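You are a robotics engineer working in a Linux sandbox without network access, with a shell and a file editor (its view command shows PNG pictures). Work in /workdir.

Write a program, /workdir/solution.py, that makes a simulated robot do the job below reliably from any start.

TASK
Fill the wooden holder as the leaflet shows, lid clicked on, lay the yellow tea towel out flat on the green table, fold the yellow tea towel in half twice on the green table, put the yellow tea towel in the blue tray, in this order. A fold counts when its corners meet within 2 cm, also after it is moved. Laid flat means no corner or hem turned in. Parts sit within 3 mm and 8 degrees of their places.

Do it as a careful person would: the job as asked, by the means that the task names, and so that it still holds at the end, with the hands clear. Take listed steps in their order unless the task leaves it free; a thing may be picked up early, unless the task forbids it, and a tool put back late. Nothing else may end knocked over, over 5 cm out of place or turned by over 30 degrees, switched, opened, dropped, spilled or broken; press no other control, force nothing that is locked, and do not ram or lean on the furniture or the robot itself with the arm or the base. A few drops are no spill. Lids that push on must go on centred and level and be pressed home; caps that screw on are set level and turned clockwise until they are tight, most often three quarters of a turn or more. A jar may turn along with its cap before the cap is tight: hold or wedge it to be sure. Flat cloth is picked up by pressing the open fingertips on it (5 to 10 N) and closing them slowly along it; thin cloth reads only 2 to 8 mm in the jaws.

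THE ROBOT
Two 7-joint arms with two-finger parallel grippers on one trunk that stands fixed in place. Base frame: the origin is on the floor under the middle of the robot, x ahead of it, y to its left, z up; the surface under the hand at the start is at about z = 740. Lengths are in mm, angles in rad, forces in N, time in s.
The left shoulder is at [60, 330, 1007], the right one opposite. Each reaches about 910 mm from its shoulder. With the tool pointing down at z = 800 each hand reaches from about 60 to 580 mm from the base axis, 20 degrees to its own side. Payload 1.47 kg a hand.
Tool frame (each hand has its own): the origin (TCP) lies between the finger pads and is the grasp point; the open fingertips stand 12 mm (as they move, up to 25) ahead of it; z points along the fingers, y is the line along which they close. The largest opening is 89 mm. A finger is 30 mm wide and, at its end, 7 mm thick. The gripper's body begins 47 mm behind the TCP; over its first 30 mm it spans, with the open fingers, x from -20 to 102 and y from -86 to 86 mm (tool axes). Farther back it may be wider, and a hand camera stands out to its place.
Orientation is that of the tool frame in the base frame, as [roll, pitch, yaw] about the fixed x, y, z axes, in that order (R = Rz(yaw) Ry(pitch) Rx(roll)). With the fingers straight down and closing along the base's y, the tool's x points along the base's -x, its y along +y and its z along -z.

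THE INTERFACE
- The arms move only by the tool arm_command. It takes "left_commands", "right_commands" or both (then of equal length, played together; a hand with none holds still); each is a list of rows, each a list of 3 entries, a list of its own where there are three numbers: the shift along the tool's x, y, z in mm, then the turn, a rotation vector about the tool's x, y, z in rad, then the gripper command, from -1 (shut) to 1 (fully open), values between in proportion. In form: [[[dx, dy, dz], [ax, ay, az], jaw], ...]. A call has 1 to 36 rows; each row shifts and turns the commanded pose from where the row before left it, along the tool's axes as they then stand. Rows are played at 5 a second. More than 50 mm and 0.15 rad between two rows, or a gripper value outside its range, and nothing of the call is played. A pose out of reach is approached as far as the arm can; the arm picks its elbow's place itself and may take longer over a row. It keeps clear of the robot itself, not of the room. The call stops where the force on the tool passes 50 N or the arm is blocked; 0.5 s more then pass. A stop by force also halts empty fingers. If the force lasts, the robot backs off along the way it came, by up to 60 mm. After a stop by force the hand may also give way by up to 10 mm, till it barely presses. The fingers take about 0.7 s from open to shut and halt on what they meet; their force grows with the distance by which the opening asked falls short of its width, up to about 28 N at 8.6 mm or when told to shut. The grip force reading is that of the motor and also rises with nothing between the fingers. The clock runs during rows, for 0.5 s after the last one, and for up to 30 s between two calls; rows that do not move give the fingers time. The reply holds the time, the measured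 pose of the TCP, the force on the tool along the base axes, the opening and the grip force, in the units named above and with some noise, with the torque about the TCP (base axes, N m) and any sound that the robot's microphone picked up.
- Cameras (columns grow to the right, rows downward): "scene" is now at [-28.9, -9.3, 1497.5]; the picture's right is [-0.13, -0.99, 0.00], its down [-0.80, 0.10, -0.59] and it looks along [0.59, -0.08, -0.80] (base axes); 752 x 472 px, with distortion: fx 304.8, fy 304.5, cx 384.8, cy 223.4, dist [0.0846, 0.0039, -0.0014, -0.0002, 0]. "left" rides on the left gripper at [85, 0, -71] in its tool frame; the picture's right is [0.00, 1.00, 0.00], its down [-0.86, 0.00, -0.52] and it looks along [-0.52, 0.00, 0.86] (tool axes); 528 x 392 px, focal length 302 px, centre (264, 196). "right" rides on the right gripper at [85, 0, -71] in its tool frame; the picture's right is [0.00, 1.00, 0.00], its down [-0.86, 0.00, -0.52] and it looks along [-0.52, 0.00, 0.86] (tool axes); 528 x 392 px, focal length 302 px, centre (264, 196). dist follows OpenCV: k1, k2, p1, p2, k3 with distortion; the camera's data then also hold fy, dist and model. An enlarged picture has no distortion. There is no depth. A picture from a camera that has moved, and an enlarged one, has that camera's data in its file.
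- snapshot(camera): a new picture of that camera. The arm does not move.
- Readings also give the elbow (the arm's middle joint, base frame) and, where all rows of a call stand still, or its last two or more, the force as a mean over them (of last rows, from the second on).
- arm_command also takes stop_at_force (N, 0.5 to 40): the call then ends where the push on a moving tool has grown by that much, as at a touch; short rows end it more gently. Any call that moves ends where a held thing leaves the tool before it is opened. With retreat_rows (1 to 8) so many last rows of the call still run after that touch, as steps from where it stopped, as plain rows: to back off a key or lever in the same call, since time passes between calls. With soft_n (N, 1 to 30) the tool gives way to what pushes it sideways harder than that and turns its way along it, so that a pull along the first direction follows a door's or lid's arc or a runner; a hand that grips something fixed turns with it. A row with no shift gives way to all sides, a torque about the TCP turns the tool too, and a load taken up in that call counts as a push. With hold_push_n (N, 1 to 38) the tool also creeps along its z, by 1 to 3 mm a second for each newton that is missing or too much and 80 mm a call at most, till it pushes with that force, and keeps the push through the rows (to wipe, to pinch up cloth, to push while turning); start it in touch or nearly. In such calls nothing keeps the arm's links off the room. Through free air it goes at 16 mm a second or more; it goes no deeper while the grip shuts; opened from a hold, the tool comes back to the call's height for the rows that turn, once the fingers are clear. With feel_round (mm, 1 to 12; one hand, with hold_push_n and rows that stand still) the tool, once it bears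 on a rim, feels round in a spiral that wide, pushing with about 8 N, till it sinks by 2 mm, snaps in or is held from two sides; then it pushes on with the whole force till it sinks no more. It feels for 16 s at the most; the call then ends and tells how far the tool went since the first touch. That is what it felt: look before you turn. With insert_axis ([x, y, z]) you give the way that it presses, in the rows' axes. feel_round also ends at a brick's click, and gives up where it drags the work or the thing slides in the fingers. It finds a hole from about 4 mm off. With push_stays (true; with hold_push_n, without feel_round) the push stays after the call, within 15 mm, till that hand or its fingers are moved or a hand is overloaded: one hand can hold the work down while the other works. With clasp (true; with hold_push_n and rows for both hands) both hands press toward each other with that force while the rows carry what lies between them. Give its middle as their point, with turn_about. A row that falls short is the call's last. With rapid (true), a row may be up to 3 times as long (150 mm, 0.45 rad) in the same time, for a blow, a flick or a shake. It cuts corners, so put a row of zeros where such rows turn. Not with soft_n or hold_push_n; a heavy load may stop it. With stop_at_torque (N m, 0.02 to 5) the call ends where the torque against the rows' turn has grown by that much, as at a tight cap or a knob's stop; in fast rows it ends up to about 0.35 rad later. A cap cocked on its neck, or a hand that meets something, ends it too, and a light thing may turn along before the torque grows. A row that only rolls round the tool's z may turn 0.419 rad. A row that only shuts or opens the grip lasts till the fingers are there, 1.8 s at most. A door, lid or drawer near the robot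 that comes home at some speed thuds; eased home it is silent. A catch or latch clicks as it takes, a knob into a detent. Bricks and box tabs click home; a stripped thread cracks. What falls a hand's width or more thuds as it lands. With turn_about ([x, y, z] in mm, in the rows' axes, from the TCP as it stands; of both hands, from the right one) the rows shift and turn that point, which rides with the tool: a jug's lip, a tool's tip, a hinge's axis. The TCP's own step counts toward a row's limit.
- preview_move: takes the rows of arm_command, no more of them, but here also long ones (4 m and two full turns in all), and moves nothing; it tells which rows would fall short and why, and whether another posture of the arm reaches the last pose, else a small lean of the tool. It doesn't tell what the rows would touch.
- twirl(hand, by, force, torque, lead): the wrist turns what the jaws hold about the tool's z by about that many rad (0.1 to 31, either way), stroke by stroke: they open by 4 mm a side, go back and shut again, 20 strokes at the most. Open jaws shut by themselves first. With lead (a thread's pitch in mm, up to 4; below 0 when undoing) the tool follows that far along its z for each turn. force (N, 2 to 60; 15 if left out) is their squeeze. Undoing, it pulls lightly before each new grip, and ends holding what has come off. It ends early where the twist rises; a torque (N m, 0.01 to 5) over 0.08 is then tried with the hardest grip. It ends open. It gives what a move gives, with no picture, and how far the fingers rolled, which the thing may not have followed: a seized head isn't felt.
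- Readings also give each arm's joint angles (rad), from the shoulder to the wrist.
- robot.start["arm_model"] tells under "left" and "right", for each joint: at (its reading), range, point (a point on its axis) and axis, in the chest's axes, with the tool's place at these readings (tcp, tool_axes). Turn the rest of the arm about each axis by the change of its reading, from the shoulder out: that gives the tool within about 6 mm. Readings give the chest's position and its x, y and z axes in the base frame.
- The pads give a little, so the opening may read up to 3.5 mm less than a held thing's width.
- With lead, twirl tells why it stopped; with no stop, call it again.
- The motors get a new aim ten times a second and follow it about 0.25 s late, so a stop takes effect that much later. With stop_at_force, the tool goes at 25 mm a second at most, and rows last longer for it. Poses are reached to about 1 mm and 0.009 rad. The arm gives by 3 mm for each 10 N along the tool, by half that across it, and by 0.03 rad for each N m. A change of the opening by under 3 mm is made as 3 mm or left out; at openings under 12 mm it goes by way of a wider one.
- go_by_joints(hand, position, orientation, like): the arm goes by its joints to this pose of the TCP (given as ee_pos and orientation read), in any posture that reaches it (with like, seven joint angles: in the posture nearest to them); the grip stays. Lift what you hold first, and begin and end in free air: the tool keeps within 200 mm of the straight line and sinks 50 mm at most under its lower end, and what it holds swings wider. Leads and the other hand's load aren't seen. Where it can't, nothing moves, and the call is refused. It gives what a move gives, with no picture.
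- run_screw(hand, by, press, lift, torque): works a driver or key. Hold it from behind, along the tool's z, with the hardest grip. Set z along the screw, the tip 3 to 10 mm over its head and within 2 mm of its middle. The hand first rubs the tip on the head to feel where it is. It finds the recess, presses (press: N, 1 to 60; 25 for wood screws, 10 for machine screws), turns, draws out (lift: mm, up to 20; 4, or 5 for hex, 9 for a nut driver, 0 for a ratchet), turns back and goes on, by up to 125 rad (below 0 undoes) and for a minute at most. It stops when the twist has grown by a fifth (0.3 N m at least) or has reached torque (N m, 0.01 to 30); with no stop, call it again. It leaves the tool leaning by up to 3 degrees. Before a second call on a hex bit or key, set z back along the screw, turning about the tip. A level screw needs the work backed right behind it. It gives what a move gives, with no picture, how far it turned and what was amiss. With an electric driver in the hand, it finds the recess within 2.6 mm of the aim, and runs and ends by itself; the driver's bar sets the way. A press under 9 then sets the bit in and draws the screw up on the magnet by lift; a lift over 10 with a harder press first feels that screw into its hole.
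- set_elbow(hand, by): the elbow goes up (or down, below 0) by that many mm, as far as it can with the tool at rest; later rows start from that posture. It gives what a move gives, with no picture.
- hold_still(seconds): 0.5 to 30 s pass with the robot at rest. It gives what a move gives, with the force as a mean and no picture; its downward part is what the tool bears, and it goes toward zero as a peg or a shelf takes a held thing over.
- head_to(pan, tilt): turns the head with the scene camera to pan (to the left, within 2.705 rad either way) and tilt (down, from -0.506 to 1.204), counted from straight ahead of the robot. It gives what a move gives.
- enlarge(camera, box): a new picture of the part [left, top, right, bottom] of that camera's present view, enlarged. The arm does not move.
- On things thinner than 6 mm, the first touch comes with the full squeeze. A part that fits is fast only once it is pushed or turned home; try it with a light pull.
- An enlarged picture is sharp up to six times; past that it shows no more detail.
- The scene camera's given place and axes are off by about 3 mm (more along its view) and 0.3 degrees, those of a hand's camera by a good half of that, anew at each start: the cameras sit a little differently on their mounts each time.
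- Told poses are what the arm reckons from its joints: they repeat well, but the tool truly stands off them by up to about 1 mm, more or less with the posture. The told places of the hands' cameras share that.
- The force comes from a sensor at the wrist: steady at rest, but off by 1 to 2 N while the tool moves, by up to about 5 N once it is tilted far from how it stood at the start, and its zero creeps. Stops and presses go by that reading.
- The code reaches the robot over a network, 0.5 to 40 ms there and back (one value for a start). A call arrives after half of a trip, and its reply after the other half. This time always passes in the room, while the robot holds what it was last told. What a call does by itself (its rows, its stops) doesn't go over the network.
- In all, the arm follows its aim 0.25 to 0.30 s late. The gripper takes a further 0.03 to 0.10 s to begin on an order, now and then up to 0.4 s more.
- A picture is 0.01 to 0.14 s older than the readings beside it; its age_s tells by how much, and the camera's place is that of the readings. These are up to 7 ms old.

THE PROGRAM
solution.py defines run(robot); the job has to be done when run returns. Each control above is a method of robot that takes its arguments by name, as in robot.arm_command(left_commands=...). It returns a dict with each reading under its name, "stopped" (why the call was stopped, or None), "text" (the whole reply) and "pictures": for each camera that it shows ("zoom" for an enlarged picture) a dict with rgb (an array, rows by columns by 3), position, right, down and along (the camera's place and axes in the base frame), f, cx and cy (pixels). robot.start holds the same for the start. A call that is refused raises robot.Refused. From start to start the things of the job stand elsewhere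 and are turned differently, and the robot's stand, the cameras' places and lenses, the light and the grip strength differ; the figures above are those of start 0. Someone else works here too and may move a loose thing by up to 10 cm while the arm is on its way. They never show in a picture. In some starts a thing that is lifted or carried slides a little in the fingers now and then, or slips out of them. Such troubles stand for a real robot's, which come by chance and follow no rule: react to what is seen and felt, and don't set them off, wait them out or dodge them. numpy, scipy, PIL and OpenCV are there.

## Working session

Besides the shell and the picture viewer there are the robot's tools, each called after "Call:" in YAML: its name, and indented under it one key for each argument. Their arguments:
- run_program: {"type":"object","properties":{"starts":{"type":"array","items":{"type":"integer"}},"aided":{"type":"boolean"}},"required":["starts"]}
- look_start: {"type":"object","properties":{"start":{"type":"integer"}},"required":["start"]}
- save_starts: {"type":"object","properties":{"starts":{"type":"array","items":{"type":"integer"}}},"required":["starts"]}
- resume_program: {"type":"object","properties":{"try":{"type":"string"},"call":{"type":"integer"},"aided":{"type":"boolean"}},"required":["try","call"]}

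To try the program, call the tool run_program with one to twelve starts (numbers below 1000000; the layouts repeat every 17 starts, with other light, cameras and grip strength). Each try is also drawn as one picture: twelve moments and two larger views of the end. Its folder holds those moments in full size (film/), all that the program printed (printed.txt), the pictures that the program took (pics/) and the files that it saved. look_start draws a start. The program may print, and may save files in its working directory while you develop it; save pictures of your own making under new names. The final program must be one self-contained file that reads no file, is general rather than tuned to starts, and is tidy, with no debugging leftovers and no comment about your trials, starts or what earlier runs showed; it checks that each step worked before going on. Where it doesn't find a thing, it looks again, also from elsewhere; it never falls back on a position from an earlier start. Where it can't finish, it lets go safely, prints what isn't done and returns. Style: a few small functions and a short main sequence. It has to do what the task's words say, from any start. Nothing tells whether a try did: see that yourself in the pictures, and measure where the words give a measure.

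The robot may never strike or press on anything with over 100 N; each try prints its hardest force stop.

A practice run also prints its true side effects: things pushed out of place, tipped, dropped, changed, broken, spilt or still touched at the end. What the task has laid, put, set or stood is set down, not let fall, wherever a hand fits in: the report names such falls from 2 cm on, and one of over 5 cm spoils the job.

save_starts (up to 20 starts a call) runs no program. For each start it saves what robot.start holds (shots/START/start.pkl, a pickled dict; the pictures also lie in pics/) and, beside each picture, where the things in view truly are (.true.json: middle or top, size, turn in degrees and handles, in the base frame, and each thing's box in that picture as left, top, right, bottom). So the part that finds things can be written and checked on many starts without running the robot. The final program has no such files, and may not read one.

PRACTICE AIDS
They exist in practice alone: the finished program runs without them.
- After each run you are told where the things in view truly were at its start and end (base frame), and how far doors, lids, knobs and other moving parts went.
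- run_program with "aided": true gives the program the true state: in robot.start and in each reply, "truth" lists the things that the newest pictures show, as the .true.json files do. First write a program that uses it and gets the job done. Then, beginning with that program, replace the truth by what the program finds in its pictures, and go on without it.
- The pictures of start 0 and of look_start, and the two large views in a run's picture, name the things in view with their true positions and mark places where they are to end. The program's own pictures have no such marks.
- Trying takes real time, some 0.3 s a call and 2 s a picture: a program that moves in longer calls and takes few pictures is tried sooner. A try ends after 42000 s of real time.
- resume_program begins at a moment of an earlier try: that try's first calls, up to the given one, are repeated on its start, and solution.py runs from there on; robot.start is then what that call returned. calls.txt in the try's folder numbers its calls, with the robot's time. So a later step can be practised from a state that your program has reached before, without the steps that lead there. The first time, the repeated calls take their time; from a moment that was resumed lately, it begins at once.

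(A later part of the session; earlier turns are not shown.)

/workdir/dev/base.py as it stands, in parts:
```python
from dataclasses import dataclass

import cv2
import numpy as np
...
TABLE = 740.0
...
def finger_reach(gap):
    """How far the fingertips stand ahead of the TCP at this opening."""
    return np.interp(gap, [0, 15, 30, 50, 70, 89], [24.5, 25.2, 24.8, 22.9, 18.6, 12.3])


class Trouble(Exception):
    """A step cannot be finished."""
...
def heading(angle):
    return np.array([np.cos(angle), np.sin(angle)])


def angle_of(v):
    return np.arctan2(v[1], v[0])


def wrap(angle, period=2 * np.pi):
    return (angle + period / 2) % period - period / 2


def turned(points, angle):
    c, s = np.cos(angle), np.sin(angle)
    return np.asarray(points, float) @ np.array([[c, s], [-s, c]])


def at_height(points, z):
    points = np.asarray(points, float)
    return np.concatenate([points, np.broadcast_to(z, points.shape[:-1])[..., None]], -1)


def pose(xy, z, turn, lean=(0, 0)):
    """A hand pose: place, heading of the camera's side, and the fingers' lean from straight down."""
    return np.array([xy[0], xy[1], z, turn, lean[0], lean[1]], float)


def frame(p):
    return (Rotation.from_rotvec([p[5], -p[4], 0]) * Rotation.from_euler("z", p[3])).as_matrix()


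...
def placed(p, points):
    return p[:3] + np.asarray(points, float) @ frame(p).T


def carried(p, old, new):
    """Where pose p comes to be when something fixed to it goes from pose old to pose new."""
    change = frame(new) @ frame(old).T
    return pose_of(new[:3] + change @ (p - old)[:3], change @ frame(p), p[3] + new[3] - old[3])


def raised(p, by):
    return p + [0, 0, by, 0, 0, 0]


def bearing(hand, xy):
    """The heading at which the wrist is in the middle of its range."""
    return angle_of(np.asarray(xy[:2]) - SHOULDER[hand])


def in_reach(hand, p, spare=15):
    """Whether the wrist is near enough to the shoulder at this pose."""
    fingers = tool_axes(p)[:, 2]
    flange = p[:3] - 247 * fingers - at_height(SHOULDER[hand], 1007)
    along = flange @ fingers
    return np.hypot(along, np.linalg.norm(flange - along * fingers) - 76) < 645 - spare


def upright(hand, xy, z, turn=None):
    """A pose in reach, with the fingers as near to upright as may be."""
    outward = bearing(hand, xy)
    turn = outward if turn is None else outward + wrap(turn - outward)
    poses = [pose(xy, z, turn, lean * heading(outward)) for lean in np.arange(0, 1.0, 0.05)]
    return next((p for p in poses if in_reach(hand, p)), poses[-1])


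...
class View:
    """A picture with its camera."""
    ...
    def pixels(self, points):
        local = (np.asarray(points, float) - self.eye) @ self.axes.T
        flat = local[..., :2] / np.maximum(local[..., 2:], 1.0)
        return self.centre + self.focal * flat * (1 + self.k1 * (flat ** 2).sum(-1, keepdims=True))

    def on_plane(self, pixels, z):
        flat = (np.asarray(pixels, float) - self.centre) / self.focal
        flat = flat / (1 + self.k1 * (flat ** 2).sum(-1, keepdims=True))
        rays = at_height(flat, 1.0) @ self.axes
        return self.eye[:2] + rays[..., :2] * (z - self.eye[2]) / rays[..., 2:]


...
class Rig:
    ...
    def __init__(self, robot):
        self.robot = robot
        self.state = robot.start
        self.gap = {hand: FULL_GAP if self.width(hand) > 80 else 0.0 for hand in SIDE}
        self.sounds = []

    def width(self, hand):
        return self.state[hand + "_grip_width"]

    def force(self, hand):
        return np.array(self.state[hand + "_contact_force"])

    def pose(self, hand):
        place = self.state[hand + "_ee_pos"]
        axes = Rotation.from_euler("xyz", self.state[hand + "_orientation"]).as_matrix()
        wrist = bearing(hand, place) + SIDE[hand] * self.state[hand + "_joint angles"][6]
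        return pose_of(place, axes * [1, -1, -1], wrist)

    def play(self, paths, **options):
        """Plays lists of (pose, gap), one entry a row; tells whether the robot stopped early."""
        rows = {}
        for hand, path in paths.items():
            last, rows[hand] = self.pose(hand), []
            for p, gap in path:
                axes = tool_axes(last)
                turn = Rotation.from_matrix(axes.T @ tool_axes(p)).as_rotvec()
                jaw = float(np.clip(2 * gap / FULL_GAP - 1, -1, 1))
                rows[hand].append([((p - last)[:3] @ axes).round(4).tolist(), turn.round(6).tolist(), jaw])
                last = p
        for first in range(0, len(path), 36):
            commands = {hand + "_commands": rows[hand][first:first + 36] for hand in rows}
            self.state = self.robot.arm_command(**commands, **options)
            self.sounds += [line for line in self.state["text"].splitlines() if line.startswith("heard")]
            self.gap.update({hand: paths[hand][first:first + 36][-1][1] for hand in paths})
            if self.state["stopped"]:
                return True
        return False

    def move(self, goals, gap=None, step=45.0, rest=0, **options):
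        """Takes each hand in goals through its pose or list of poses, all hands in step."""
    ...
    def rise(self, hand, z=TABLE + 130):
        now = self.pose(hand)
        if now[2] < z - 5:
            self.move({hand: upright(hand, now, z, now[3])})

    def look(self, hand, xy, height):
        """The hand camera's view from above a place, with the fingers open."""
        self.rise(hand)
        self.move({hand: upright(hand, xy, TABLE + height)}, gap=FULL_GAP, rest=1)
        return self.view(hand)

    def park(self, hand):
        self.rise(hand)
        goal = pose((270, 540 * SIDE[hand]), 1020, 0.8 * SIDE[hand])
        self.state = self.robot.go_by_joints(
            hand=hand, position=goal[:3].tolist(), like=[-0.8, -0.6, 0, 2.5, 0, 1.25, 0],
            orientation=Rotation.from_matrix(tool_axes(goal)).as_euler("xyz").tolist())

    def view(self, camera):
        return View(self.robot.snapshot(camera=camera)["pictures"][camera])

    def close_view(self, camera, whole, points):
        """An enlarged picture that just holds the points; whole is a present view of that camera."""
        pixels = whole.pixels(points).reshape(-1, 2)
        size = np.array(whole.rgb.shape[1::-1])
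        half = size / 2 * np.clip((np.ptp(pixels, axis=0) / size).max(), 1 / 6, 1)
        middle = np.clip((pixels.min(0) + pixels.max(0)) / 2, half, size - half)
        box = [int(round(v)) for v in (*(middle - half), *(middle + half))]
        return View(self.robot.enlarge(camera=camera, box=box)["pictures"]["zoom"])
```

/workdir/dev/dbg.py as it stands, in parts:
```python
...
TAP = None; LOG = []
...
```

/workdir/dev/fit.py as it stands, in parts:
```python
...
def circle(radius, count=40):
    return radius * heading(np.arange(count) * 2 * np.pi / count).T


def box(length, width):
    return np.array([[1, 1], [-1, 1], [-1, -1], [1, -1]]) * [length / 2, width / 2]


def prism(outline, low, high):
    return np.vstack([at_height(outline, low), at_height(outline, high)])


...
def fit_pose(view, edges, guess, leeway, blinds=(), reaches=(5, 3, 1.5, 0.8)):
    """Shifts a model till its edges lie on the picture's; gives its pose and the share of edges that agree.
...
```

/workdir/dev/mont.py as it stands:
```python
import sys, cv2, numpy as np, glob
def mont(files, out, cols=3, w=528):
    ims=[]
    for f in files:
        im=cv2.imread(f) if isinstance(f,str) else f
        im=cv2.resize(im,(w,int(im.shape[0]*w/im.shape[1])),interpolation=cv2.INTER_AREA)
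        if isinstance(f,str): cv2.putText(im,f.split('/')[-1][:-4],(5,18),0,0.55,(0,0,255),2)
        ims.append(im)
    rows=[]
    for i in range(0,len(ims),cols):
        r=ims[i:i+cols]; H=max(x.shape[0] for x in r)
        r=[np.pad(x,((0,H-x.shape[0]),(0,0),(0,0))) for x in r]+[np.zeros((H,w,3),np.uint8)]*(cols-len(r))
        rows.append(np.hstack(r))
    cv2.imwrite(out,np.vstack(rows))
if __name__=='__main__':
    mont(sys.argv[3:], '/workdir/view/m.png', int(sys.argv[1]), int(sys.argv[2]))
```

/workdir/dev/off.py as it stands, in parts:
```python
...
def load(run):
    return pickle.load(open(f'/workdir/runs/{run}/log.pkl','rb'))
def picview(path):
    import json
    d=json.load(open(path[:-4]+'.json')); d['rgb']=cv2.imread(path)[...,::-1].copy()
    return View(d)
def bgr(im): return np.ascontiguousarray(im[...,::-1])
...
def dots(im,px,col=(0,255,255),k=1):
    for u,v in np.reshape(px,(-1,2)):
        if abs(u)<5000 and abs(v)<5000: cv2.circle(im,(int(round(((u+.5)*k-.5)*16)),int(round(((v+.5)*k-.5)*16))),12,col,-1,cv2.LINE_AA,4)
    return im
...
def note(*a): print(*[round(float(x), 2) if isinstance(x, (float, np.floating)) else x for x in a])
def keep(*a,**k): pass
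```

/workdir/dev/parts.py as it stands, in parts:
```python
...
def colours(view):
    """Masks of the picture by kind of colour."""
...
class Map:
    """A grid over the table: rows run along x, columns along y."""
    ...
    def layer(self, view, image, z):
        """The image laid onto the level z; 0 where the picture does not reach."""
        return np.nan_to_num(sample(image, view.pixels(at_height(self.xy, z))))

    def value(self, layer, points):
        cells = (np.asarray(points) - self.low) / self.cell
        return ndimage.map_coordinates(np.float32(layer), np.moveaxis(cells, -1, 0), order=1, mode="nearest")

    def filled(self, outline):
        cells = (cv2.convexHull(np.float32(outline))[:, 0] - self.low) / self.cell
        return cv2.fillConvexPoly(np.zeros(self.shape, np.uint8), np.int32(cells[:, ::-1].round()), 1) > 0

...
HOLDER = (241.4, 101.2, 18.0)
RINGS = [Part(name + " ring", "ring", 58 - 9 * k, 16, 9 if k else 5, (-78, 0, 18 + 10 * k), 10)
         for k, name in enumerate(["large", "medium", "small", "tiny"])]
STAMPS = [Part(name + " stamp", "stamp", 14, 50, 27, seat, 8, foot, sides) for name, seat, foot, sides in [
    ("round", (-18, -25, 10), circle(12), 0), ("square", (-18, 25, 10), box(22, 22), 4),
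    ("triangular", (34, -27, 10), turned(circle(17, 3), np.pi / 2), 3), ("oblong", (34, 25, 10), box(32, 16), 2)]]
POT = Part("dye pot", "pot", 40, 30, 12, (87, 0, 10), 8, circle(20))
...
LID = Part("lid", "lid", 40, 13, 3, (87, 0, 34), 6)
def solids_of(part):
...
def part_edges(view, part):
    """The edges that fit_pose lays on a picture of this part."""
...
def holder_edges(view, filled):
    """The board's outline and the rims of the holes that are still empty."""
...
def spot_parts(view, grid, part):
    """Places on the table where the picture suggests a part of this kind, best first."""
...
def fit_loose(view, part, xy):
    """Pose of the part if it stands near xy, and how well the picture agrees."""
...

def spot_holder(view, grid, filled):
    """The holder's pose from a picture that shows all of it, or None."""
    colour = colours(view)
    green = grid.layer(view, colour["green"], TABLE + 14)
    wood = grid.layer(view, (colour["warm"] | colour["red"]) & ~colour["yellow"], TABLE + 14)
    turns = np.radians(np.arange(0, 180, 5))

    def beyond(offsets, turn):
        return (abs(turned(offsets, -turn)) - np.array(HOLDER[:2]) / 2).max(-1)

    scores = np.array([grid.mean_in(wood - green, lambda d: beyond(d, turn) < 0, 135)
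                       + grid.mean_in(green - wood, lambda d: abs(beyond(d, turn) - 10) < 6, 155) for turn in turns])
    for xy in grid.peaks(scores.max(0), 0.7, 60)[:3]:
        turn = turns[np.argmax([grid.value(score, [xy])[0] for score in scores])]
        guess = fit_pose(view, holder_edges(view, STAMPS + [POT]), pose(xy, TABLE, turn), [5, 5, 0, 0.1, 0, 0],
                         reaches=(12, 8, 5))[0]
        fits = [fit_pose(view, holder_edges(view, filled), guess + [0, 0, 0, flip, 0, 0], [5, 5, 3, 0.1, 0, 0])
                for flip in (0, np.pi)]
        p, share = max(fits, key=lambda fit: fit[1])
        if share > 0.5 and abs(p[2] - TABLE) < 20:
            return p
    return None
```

```bash
cd /workdir/dev; python3 - <<'EOF'
import re
s=open('parts.py').read()
s=s.replace('''def spot_holder(view, grid, filled):''','''def fit_fallen(view, part, xy, reach, blinds):
    """Pose of a part that may lean or lie on something within reach of xy, and how well the picture agrees."""
    colour = colours(view)
    ridge = np.clip(ndimage.white_tophat(np.float32(view.rgb.min(2)), 5) / 20, 0, 1)
    sign = np.float32({"ring": ridge, "stamp": colour["red"], "lid": colour["blue"],
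                       "pot": colour["pale"] | colour["pink"]}[part.kind])
    for blind in blinds:
        cv2.fillConvexPoly(sign, cv2.convexHull(np.int32(view.pixels(blind))), 0)
    cells = np.indices(sign.shape)[::-1].transpose(1, 2, 0)
    near = np.linalg.norm(view.on_plane(cells, TABLE + 20) - xy, axis=-1) < reach
    guesses = []
    for tilt, way, z in product([0, 0.2, 0.4, 0.6, 0.9, 1.5], np.arange(0, 6.2, np.pi / 6), [0, 18, 40]):
        if tilt or not way:
            p = pose(xy, 0, way, tilt * heading(way))
            p[2] = TABLE + z - placed(p, np.vstack(solids_of(part)))[:, 2].min()
            shape, middle = np.zeros((161, 161), np.uint8), view.pixels(p[:3])
            if part.kind == "ring":
                top = at_height(circle(part.width / 2 - 0.8), part.height)
                cv2.polylines(shape, [np.int32(view.pixels(placed(p, top)) - middle + 80.5)], True, 1, 2)
            for solid in solids_of(part) * (part.kind != "ring"):
                cv2.fillConvexPoly(shape, cv2.convexHull(np.int32(view.pixels(placed(p, solid)) - middle + 80.5)), 1)
            band = ndimage.binary_dilation(shape, iterations=4) - shape
            score = cv2.filter2D(sign, -1, shape / shape.sum() - band / band.sum()) * near
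            p[:2] = view.on_plane(np.unravel_index(score.argmax(), score.shape)[::-1], p[2])
            guesses.append((score.max(), p))
    edges, leeway = part_edges(view, part), [5, 5, 8, 0.5 * bool(part.sides), 0.2, 0.2]
    best = sorted(guesses, key=lambda guess: -guess[0])[:8]
    return max((fit_pose(view, edges, p, leeway, blinds, (3, 2, 1.5, 0.8)) for _, p in best), key=lambda fit: fit[1])


def spot_holder(view, grid, filled):''')
open('parts.py','w').write(s)
s=open('base.py').read()
s=s.replace("from dataclasses import dataclass\n","from dataclasses import dataclass\nfrom itertools import product\n")
s=s.replace("for lean in np.arange(0, 1.0, 0.05)]","for lean in np.arange(0, 1.0, 0.025)]")
s=s.replace('''    poses = [pose(xy, z, turn, lean * heading(outward)) for lean in np.arange(0, 1.0, 0.025)]
    return next((p for p in poses if in_reach(hand, p)), poses[-1])''','''    for lean in np.arange(0, 1.0, 0.025):
        p = pose(xy, z, turn, lean * heading(outward))
        if in_reach(hand, p):
            break
    return p


def tips_at(p, place, gap):
    """The pose p shifted so that the fingertips are at the place."""
    return p + np.r_[place - placed(p, [0, 0, -finger_reach(gap)]), 0, 0, 0]''')
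s=s.replace('''        self.sounds = []
''','''        self.sounds, self.parked = [], set()
        self.scene_error = np.zeros(3)
''')
s=s.replace('''            self.state = self.robot.arm_command(**commands, **options)
''','''            self.state = self.robot.arm_command(**commands, **options)
            self.parked -= set(paths)
''')
s=s.replace('''    def park(self, hand):
        self.rise(hand)
        goal''','''    def park(self, hand):
        """Takes an empty hand out of the head's view of the table."""
        if hand in self.parked:
            return
        self.rise(hand)
        self.parked.add(hand)
        goal''')
s=s.replace('''    def view(self, camera):
        return View(self.robot.snapshot(camera=camera)["pictures"][camera])
''','''    def corrected(self, camera, picture):
        view = View(picture)
        view.eye -= self.scene_error * (camera == "scene")
        return view

    def view(self, camera):
        return self.corrected(camera, self.robot.snapshot(camera=camera)["pictures"][camera])
''')
s=s.replace('''        return View(self.robot.enlarge(camera=camera, box=box)["pictures"]["zoom"])''','''        return self.corrected(camera, self.robot.enlarge(camera=camera, box=box)["pictures"]["zoom"])''')
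open('base.py','w').write(s)
EOF
cat > holder.py <<'EOF'


# ---------------------------------------------------------------- filling the holder

HAND = "left"
CLEAR = TABLE + 78  # a carried part's underside passes over everything at this height
PECKS = np.vstack([[0, 0], circle(1.4, 6), circle(2.7, 12)])


def finger_blinds(rig):
    """Solids that hold the two fingers."""
    hand, gap = rig.pose(HAND), rig.width(HAND)
    finger = prism(box(37, 22), -finger_reach(gap) - 2, 40)
    return [placed(hand, finger + [0, side * (gap / 2 + 9), 0]) for side in (-1, 1)]


def grasp_pose(part, at, turn, pitch):
    """The hand's pose when it holds the part whose underside is at `at`."""
    tips = placed(at, [0, 0, part.tips + 15 * np.sin(pitch) * (part.tips < 10)])
    return tips_at(pose(at, 0, turn, pitch * heading(turn)), tips, part.width)


def room_around(view, part, at, table):
    """A map of how far the table is free around a part."""
    grid = Map(at[:2] - 90, at[:2] + 90, 1.5)
    taken = grid.layer(view, ~colours(view)["green"], TABLE + 15) > 0.5
    taken &= ((grid.xy > table[0] + 15) & (grid.xy < table[1] - 15)).all(-1)
    for solid in solids_of(part):
        own = view.on_plane(view.pixels(placed(at, solid)), TABLE + 15)
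        taken &= ~ndimage.binary_dilation(grid.filled(own), iterations=3)
    taken[0, 0] = True
    return grid, ndimage.distance_transform_edt(~taken) * grid.cell


class Filling:
    """Puts the parts into the holder, with the left hand."""

    def __init__(self, rig, table):
        self.rig, self.table = rig, table
        self.filled, self.spots, self.holder = [], {}, None
        self.levels = []  # the table's height as the hand's camera has seen it

    def levelled(self, p):
        return pose(p, np.median(self.levels), p[3])

    def overviews(self):
        """Views of the parts' side of the table: the head's first, then the hand's from several places."""
        rig, (low, high) = self.rig, self.table
        rig.park(HAND)
        area = np.array([[low[0], high[1]], [low[0], high[1] - 700], [low[0] + 480, high[1] - 350]])
        yield rig.close_view("scene", rig.view("scene"), at_height(area, TABLE))
        for ahead, across in [(120, 170), (330, 170), (330, 430), (120, 430), (120, 700)]:
            yield rig.look(HAND, (min(low[0] + ahead, 650), high[1] - across), 260)

    def seat(self, part):
        return pose(placed(self.holder, part.seat), self.holder[2] + part.seat[2], self.holder[3])

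    def seated_solids(self):
        return [placed(self.seat(part), solid * [1.1, 1.1, 1]) for part in self.filled for solid in solids_of(part)]

    def is_loose(self, xy):
        inside = (abs(turned(xy - self.holder[:2], -self.holder[3])) < np.array(HOLDER[:2]) / 2).all()
        return not inside and (xy > self.table[0] - 25).all() and (xy < self.table[1] + 25).all()

    def survey(self, view):
        """Notes where the view shows the parts that are still to go in."""
        grid = Map(self.table[0] + [-25, 350], self.table[1] + [-100, 25], 1.25)
        for part in RINGS + [STAMPS[0], POT, LID]:
            if part.kind == "stamp" or part not in self.filled:
                self.spots[self.key(part)] = [xy for xy in spot_parts(view, grid, part) if self.is_loose(xy)][:6]

    @staticmethod
    def key(part):
        return part.kind if part.kind == "stamp" else part.name

    def find_holder(self):
        """Fixes the holder's pose with the hand's camera, starting where it was seen last."""
        rig, views, guess = self.rig, self.overviews(), self.holder
        while True:
            if guess is not None:
                rig.rise(HAND, TABLE + 160)
                rig.move({HAND: upright(HAND, guess, TABLE + 210)}, step=30, rest=1)
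                view = rig.view(HAND)
                found = spot_holder(view, Map(guess[:2] - 260, guess[:2] + 260, 4), self.filled)
                note("holder", guess, found)
                if found is not None:
                    break
            view = next(views, None)
            if view is None:
                raise Trouble("the holder is nowhere to be seen")
            guess = spot_holder(view, Map(*self.table, 4), self.filled)
            if guess is not None and self.holder is None:
                self.holder = guess
                self.survey(view)
        if self.levels:
            found[3] = self.holder[3] + wrap(found[3] - self.holder[3], np.pi)
        elif np.linalg.norm(self.holder[:2] - found[:2]) < 15:
            rig.scene_error = self.holder[:3] - at_height(found[:2], TABLE)
        self.levels.append(found[2])
        self.holder = self.levelled(found)
        return view

    def inspect(self, xy, parts):
        """Looks at a place from above; gives (part, pose, view) if one of the parts stands there or near."""
        for _ in range(2):
            view = self.rig.look(HAND, xy, 130)
            near = [spot for spot in spot_parts(view, Map(xy - 140, xy + 140, 1.25), parts[0]) if self.is_loose(spot)]
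            if not near:
                note("nothing at", xy, parts[0].name)
                return None
            last, xy = xy, min(near, key=lambda spot: np.linalg.norm(spot - xy))
            if np.linalg.norm(xy - last) < 30:
                break
        close = self.rig.close_view(HAND, view, prism(box(75, 75) + xy, TABLE, TABLE + 50))
        p, share, part = max(((*fit_loose(close, part, xy), part) for part in parts), key=lambda fit: fit[1])
        note("inspect", part.name, p[:4], share)
        if share < (0.75 if part.kind == "stamp" else 0.55):
            return None
        self.levels.append(p[2])
        return part, self.levelled(p), view

    def find(self, parts):
        views = self.overviews()
        while True:
            spots = self.spots.get(self.key(parts[0]), [])
            while spots:
                if found := self.inspect(spots.pop(0), parts):
                    return found
            view = next(views, None)
            if view is None:
                raise Trouble(f"the {parts[0].name} is nowhere to be seen")
            self.survey(view)

    def choose_grasp(self, part, at, view):
        """The hand's pose on the part: with room for the fingers, and in reach here and over the seat."""
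        grid, room = room_around(view, part, at, self.table)
        fingers = np.array([[x, side * (part.width / 2 + y)] for x in range(-16, 17, 4) for y in (5, 12, 19)
                            for side in (-1, 1)])
        choices = []
        for twist in np.arange(-2.0, 2.01, 0.1):
            turn = bearing(HAND, at) + twist
            for pitch in np.arange(0, 0.4, 0.04):
                grasp = grasp_pose(part, raised(at, TABLE - np.median(self.levels)), turn, pitch)
                over = carried(grasp, at, self.goal(part, at, grasp))
                if in_reach(HAND, raised(grasp, 70)) and in_reach(HAND, raised(over, 70)):
                    free = min(grid.value(room, turned(fingers, turn) + at[:2]).min(), 10)
                    choices.append((abs(twist) + abs(over[3] - bearing(HAND, over)) + 12 * pitch - free, grasp))
                    break
        if not choices:
            raise Trouble(f"the {part.name} is out of reach")
        return min(choices, key=lambda choice: choice[0])[1]

    def goal(self, part, held, hand):
        """The pose on its seat that the held part gets to with the wrist least turned."""
        seat = self.seat(part)
        turn = held[3] + bearing(HAND, seat) - hand[3]
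        if part.sides:
            turn += wrap(seat[3] - turn, 2 * np.pi / part.sides)
        return pose(seat, seat[2], turn)

    def holds(self, part):
        return abs(self.rig.width(HAND) - part.width + 1.5) < 4

    def grip(self, part):
        """Shuts the fingers on the part; tells whether they hold it."""
        rig, here = self.rig, self.rig.pose(HAND)
        rig.move({HAND: here}, gap=part.width + 4, rest=1)
        rig.move({HAND: here}, gap=part.width - 10, rest=2)
        if self.holds(part):
            return True
        note("EMPTY", rig.width(HAND))
        self.let_go(part)
        return False

    def let_go(self, part):
        self.rig.move({HAND: self.rig.pose(HAND)}, gap=part.width + 10, rest=2)

    def pick(self, part, at, view):
        """Grips the part; gives its pose between the fingers, or None."""
        rig, grasp = self.rig, self.choose_grasp(part, at, view)
        above = raised(grasp, part.height - part.tips + 12)
        rig.move({HAND: [raised(grasp, 70), above]}, gap=part.width + 18, step=30, rest=2)
        view = rig.view(HAND)
        seen, share = fit_pose(view, part_edges(view, part), at, [3, 3, 0, 0.1 * bool(part.sides), 0, 0],
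                               finger_blinds(rig))
        note("pregrasp", (seen - at)[:4], share, grasp[3:])
        if share < 0.15 or np.linalg.norm(seen[:2] - at[:2]) > 5:
            keep("pregrasp", view, at=at, part=part.name, blinds=finger_blinds(rig))
            return None
        grasp[:2] += seen[:2] - at[:2]
        if rig.move({HAND: grasp}, step=5, stop_at_force=6) or not self.grip(part):
            note("BUMP")
            return None
        across = heading(grasp[3] + np.pi / 2)
        seen[:2] -= (seen[:2] - rig.pose(HAND)[:2]) @ across * across
        return seen

    def carry(self, held, to, **options):
        """Moves the held part to a pose; gives the pose that it has then."""
        hand = self.rig.pose(HAND)
        self.rig.move({HAND: carried(hand, held, to)}, **options)
        return carried(held, hand, self.rig.pose(HAND))

    def compare(self, part, held):
        """Fits the held part and the holder in one picture; gives the part's pose and whether the holder is there."""
        rig = self.rig
        view, blinds = rig.view(HAND), finger_blinds(rig)
        close = rig.close_view(HAND, view, placed(held, prism(circle(max(part.width, 36) / 2 + 6), 0, part.height)))
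        edges, spin = part_edges(close, part), 0.1 * bool(part.sides)
        seen, share = fit_pose(close, edges, held, [2, 2, 0, spin, 0.03, 0.03], blinds)
        slid, better = fit_pose(close, edges, held, [4, 4, 4, 3 * spin, 0.1, 0.1], blinds, (8, 5, 3, 1.5, 0.8))
        note("   free fit", np.r_[(slid - held)[:3] @ frame(rig.pose(HAND)), np.degrees((slid - held)[3:])], better)
        if better > share + 0.2:
            seen, share = slid, better
        blinds += [placed(seen, solid * [1.15, 1.15, 1]) for solid in solids_of(part)] + self.seated_solids()
        holder, agree = fit_pose(view, holder_edges(view, self.filled), self.levelled(self.holder),
                                 [5, 5, 0, 0.1, 0, 0], blinds, (9, 5, 3, 1.5, 0.8))
        note("compare part", np.r_[(seen - held)[:3] @ frame(rig.pose(HAND)), np.degrees((seen - held)[3:])], round(share, 2),
             "holder", np.r_[(holder - self.holder)[:3], np.degrees((holder - self.holder)[3])], round(agree, 2))
        keep("compare", view, close=vars(close), held=held, seen=seen, holder=holder, guess=self.holder, blinds=blinds,
             part=part.name, hand=rig.pose(HAND), width=rig.width(HAND), filled=[p.name for p in self.filled])
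        if agree > 0.45:
            self.holder = holder
        return seen if share > 0.3 else held, agree > 0.45

    def align(self, part, held):
        """Brings the held part over its seat; gives its pose, or None if it has left the fingers."""
        rig = self.rig
        held = self.carry(held, raised(held, CLEAR - held[2]), step=20)
        for _ in range(6):
            if self.holds(part):
                goal = self.goal(part, held, rig.pose(HAND))
                held = self.carry(held, raised(goal, CLEAR - goal[2]), step=20, rest=2)
            if not self.holds(part):
                return None
            held, there = self.compare(part, held)
            if not there:
                hand = rig.pose(HAND)
                self.find_holder()
                held = carried(held, hand, rig.pose(HAND))
            elif np.linalg.norm((held - self.goal(part, held, rig.pose(HAND)))[[0, 1, 3]] * [1, 1, 60]) < 6:
                return held
        raise Trouble("the holder does not keep its place")

    def insert(self, part, held):
        """Lowers the part into its seat and lets go of it there; tells whether that worked."""
        for pecks in (PECKS[:1], PECKS[:7], PECKS, PECKS):
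            held = self.align(part, held)
            if held is None:
                return False
            goal = self.goal(part, held, self.rig.pose(HAND))
            held = self.carry(held, raised(goal, held[2] - goal[2]))
            held = self.carry(held, raised(goal, part.depth + 4), step=12, rest=1)
            for offset in pecks:
                aim = goal + np.r_[offset, 0, 0, 0, 0]
                held = self.carry(held, raised(aim, part.depth + 3), rest=1)
                held = self.carry(held, raised(aim, -3), step=1.5, stop_at_force=4)
                note("down", offset, (held - goal)[:3], self.rig.force(HAND))
                if not self.holds(part):
                    return False
                if held[2] - goal[2] < 3:
                    self.let_go(part)
                    return True
                held = self.carry(held, raised(held, goal[2] + part.depth + 3 - held[2]))
        raise Trouble(f"the {part.name} does not go into its seat")

    def is_seated(self, part, view):
        """Whether a view from above the holder shows the part in its seat."""
        seat = self.seat(part)
        close = self.rig.close_view(HAND, view, placed(seat, prism(circle(40), 0, part.height)))
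        p, share = fit_pose(close, part_edges(close, part), seat, [3, 3, 3, 0.1 * bool(part.sides), 0.1, 0.1])
        note("seated?", part.name, p - seat, share)
        return share > 0.4 and np.linalg.norm((p - seat)[:3]) < 3.5 and np.linalg.norm((p - seat)[3:]) < 0.13

    def recover(self, part, home):
        """Sees where a part has fallen, and stands it on its old place if it leans; tells whether it is seated."""
        rig, xy = self.rig, self.rig.pose(HAND)[:2]
        note("SLIPPED", rig.width(HAND), xy, rig.state["stopped"])
        if np.linalg.norm(xy - self.seat(part)[:2]) < 60 and self.is_seated(part, self.find_holder()):
            return True
        for reach in (130, 30):
            view = rig.look(HAND, xy, 60 + reach + 60 * (reach < 50))
            at, share = fit_fallen(view, part, xy, reach, self.seated_solids())
            note("fallen", at, share, [t for n, t in TAP.truth.items() if part.name.split()[0] in n])
            keep("fallen", view, at=at, part=part.name, xy=xy, blinds=self.seated_solids())
            xy = at[:2]
        tilt = np.linalg.norm(at[4:])
        if share > 0.4 and (tilt > 0.12 or not self.is_loose(xy)):
            turn = bearing(HAND, xy) + (wrap(angle_of(at[4:]) - bearing(HAND, xy), np.pi) if tilt > 0.12 else 0)
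            grasp = grasp_pose(part, at, turn, np.clip(at[4:] @ heading(turn), -0.35, 0.8))
            rig.move({HAND: raised(grasp, 70)}, gap=part.width + 18, rest=1)
            rig.move({HAND: grasp}, step=5, stop_at_force=6)
            if self.grip(part):
                held = self.carry(at, raised(at, max(CLEAR + 10 - at[2], 40)), step=20)
                level = pose(home, CLEAR, at[3])
                held = self.carry(self.carry(held, level, step=20), raised(level, TABLE + 25 - CLEAR), step=20)
                self.carry(held, raised(level, TABLE - 5 - CLEAR), step=3, stop_at_force=4)
                self.let_go(part)
                xy = home[:2]
        self.spots[self.key(part)].insert(0, xy)
        return False

    def click_lid(self):
        """Presses the lid home with the shut fingers."""
        rig = self.rig
        top = raised(self.seat(LID), LID.height)
        for _ in range(3):
            rig.rise(HAND, top[2] + 60)
            above = tips_at(upright(HAND, top, top[2] + 45), top[:3] + [0, 0, 12], 0)
            rig.move({HAND: above}, gap=0, rest=2)
            rig.sounds.clear()
            rig.move({HAND: raised(above, -20)}, step=1.5, stop_at_force=5)
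            note("touch", (rig.pose(HAND) - above)[:3])
            rig.move({HAND: raised(rig.pose(HAND), -18)}, step=1, stop_at_force=40)
            note("pressed", (rig.pose(HAND) - above)[:3], rig.force(HAND), rig.sounds)
            rig.rise(HAND)
            if any("snap" in sound or "click" in sound for sound in rig.sounds):
                return
        raise Trouble("the lid did not click")

    def place(self, parts):
        """Puts one of these parts into the holder."""
        for _ in range(8):
            part, at, view = self.find(parts)
            held = self.pick(part, at, view)
            if held is None:
                self.spots[self.key(part)].insert(0, at[:2])
            elif self.insert(part, held) or self.recover(part, at):
                self.filled.append(part)
                return
        raise Trouble(f"the {part.name} is not in the holder")

    def fill(self):
        self.find_holder()
        for parts in [[ring] for ring in RINGS] + [STAMPS] * 4 + [[POT], [LID]]:
            self.place([part for part in parts if part not in self.filled])
        self.click_lid()
        view = self.find_holder()
        keep("filled", view, holder=self.holder)
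        for part in STAMPS + [RINGS[-1], LID]:
            self.is_seated(part, view)
EOF
python3 - <<'EOF'
import sys; sys.path.insert(0,'/workdir/dev')
from off import *
for f,xy in (('056_zoom',None),):
    pass
import json
for f in sorted(glob.glob('/workdir/runs/008_start13/pics/*.json')):
    if 'true' in f: continue
    d=json.load(open(f)); print(f[-16:], np.round(d['position']))
EOF
```

```text
cs/000_left.json [ 311.  240. 1140.]
s/000_right.json [ 354. -144. 1136.]
s/000_scene.json [ -30.   -8. 1496.]
s/004_scene.json [ -30.   -8. 1496.]
s/006_scene.json [ -30.   -8. 1496.]
cs/007_zoom.json [ -30.   -8. 1496.]
cs/009_left.json [ 650.  148. 1020.]
cs/012_left.json [416. 260. 940.]
cs/013_zoom.json [416. 260. 940.]
cs/015_left.json [420. 261. 861.]
cs/022_left.json [663. 239. 916.]
cs/023_zoom.json [663. 239. 916.]
cs/027_left.json [659. 240. 873.]
cs/028_zoom.json [659. 240. 873.]
cs/035_left.json [605. 398. 941.]
cs/036_zoom.json [606. 398. 941.]
cs/039_left.json [610. 398. 862.]
cs/048_left.json [609. 399. 940.]
cs/050_left.json [630. 300. 942.]
cs/053_left.json [410. 262. 940.]
s/055_scene.json [ -30.   -8. 1496.]
cs/056_zoom.json [ -30.   -8. 1496.]
cs/058_left.json [ 470.  320. 1070.]
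cs/061_left.json [ 680.  322. 1070.]
cs/063_left.json [ 670.   26. 1070.]
cs/066_left.json [ 451.   10. 1070.]
cs/068_left.json [ 428. -279. 1072.]
```

```bash
cd /workdir/dev; cat > m14.py <<'EOF'
from off import *
ims=[]
for f in ('050_left','061_left'):
    v=picview(f'/workdir/runs/008_start13/pics/{f}.png'); t0=time.time()
    p,share=fit_fallen(v,RINGS[1],np.array([560,300.]),130,[])
    print(p,share,time.time()-t0)
    im=bgr(v.rgb); dots(im,v.pixels(placed(p,at_height(circle(24.5),16)))); ims.append(im)
cv2.imwrite('/workdir/view/m.png',np.hstack(ims))
EOF
python3 m14.py
```

```text
[584.45 259.1  783.49   3.14  -0.01  -0.01] 0.9625 1.5076351165771484
[551.   300.21 756.31   5.24   0.13  -0.48] 0.4375 1.4809455871582031
```

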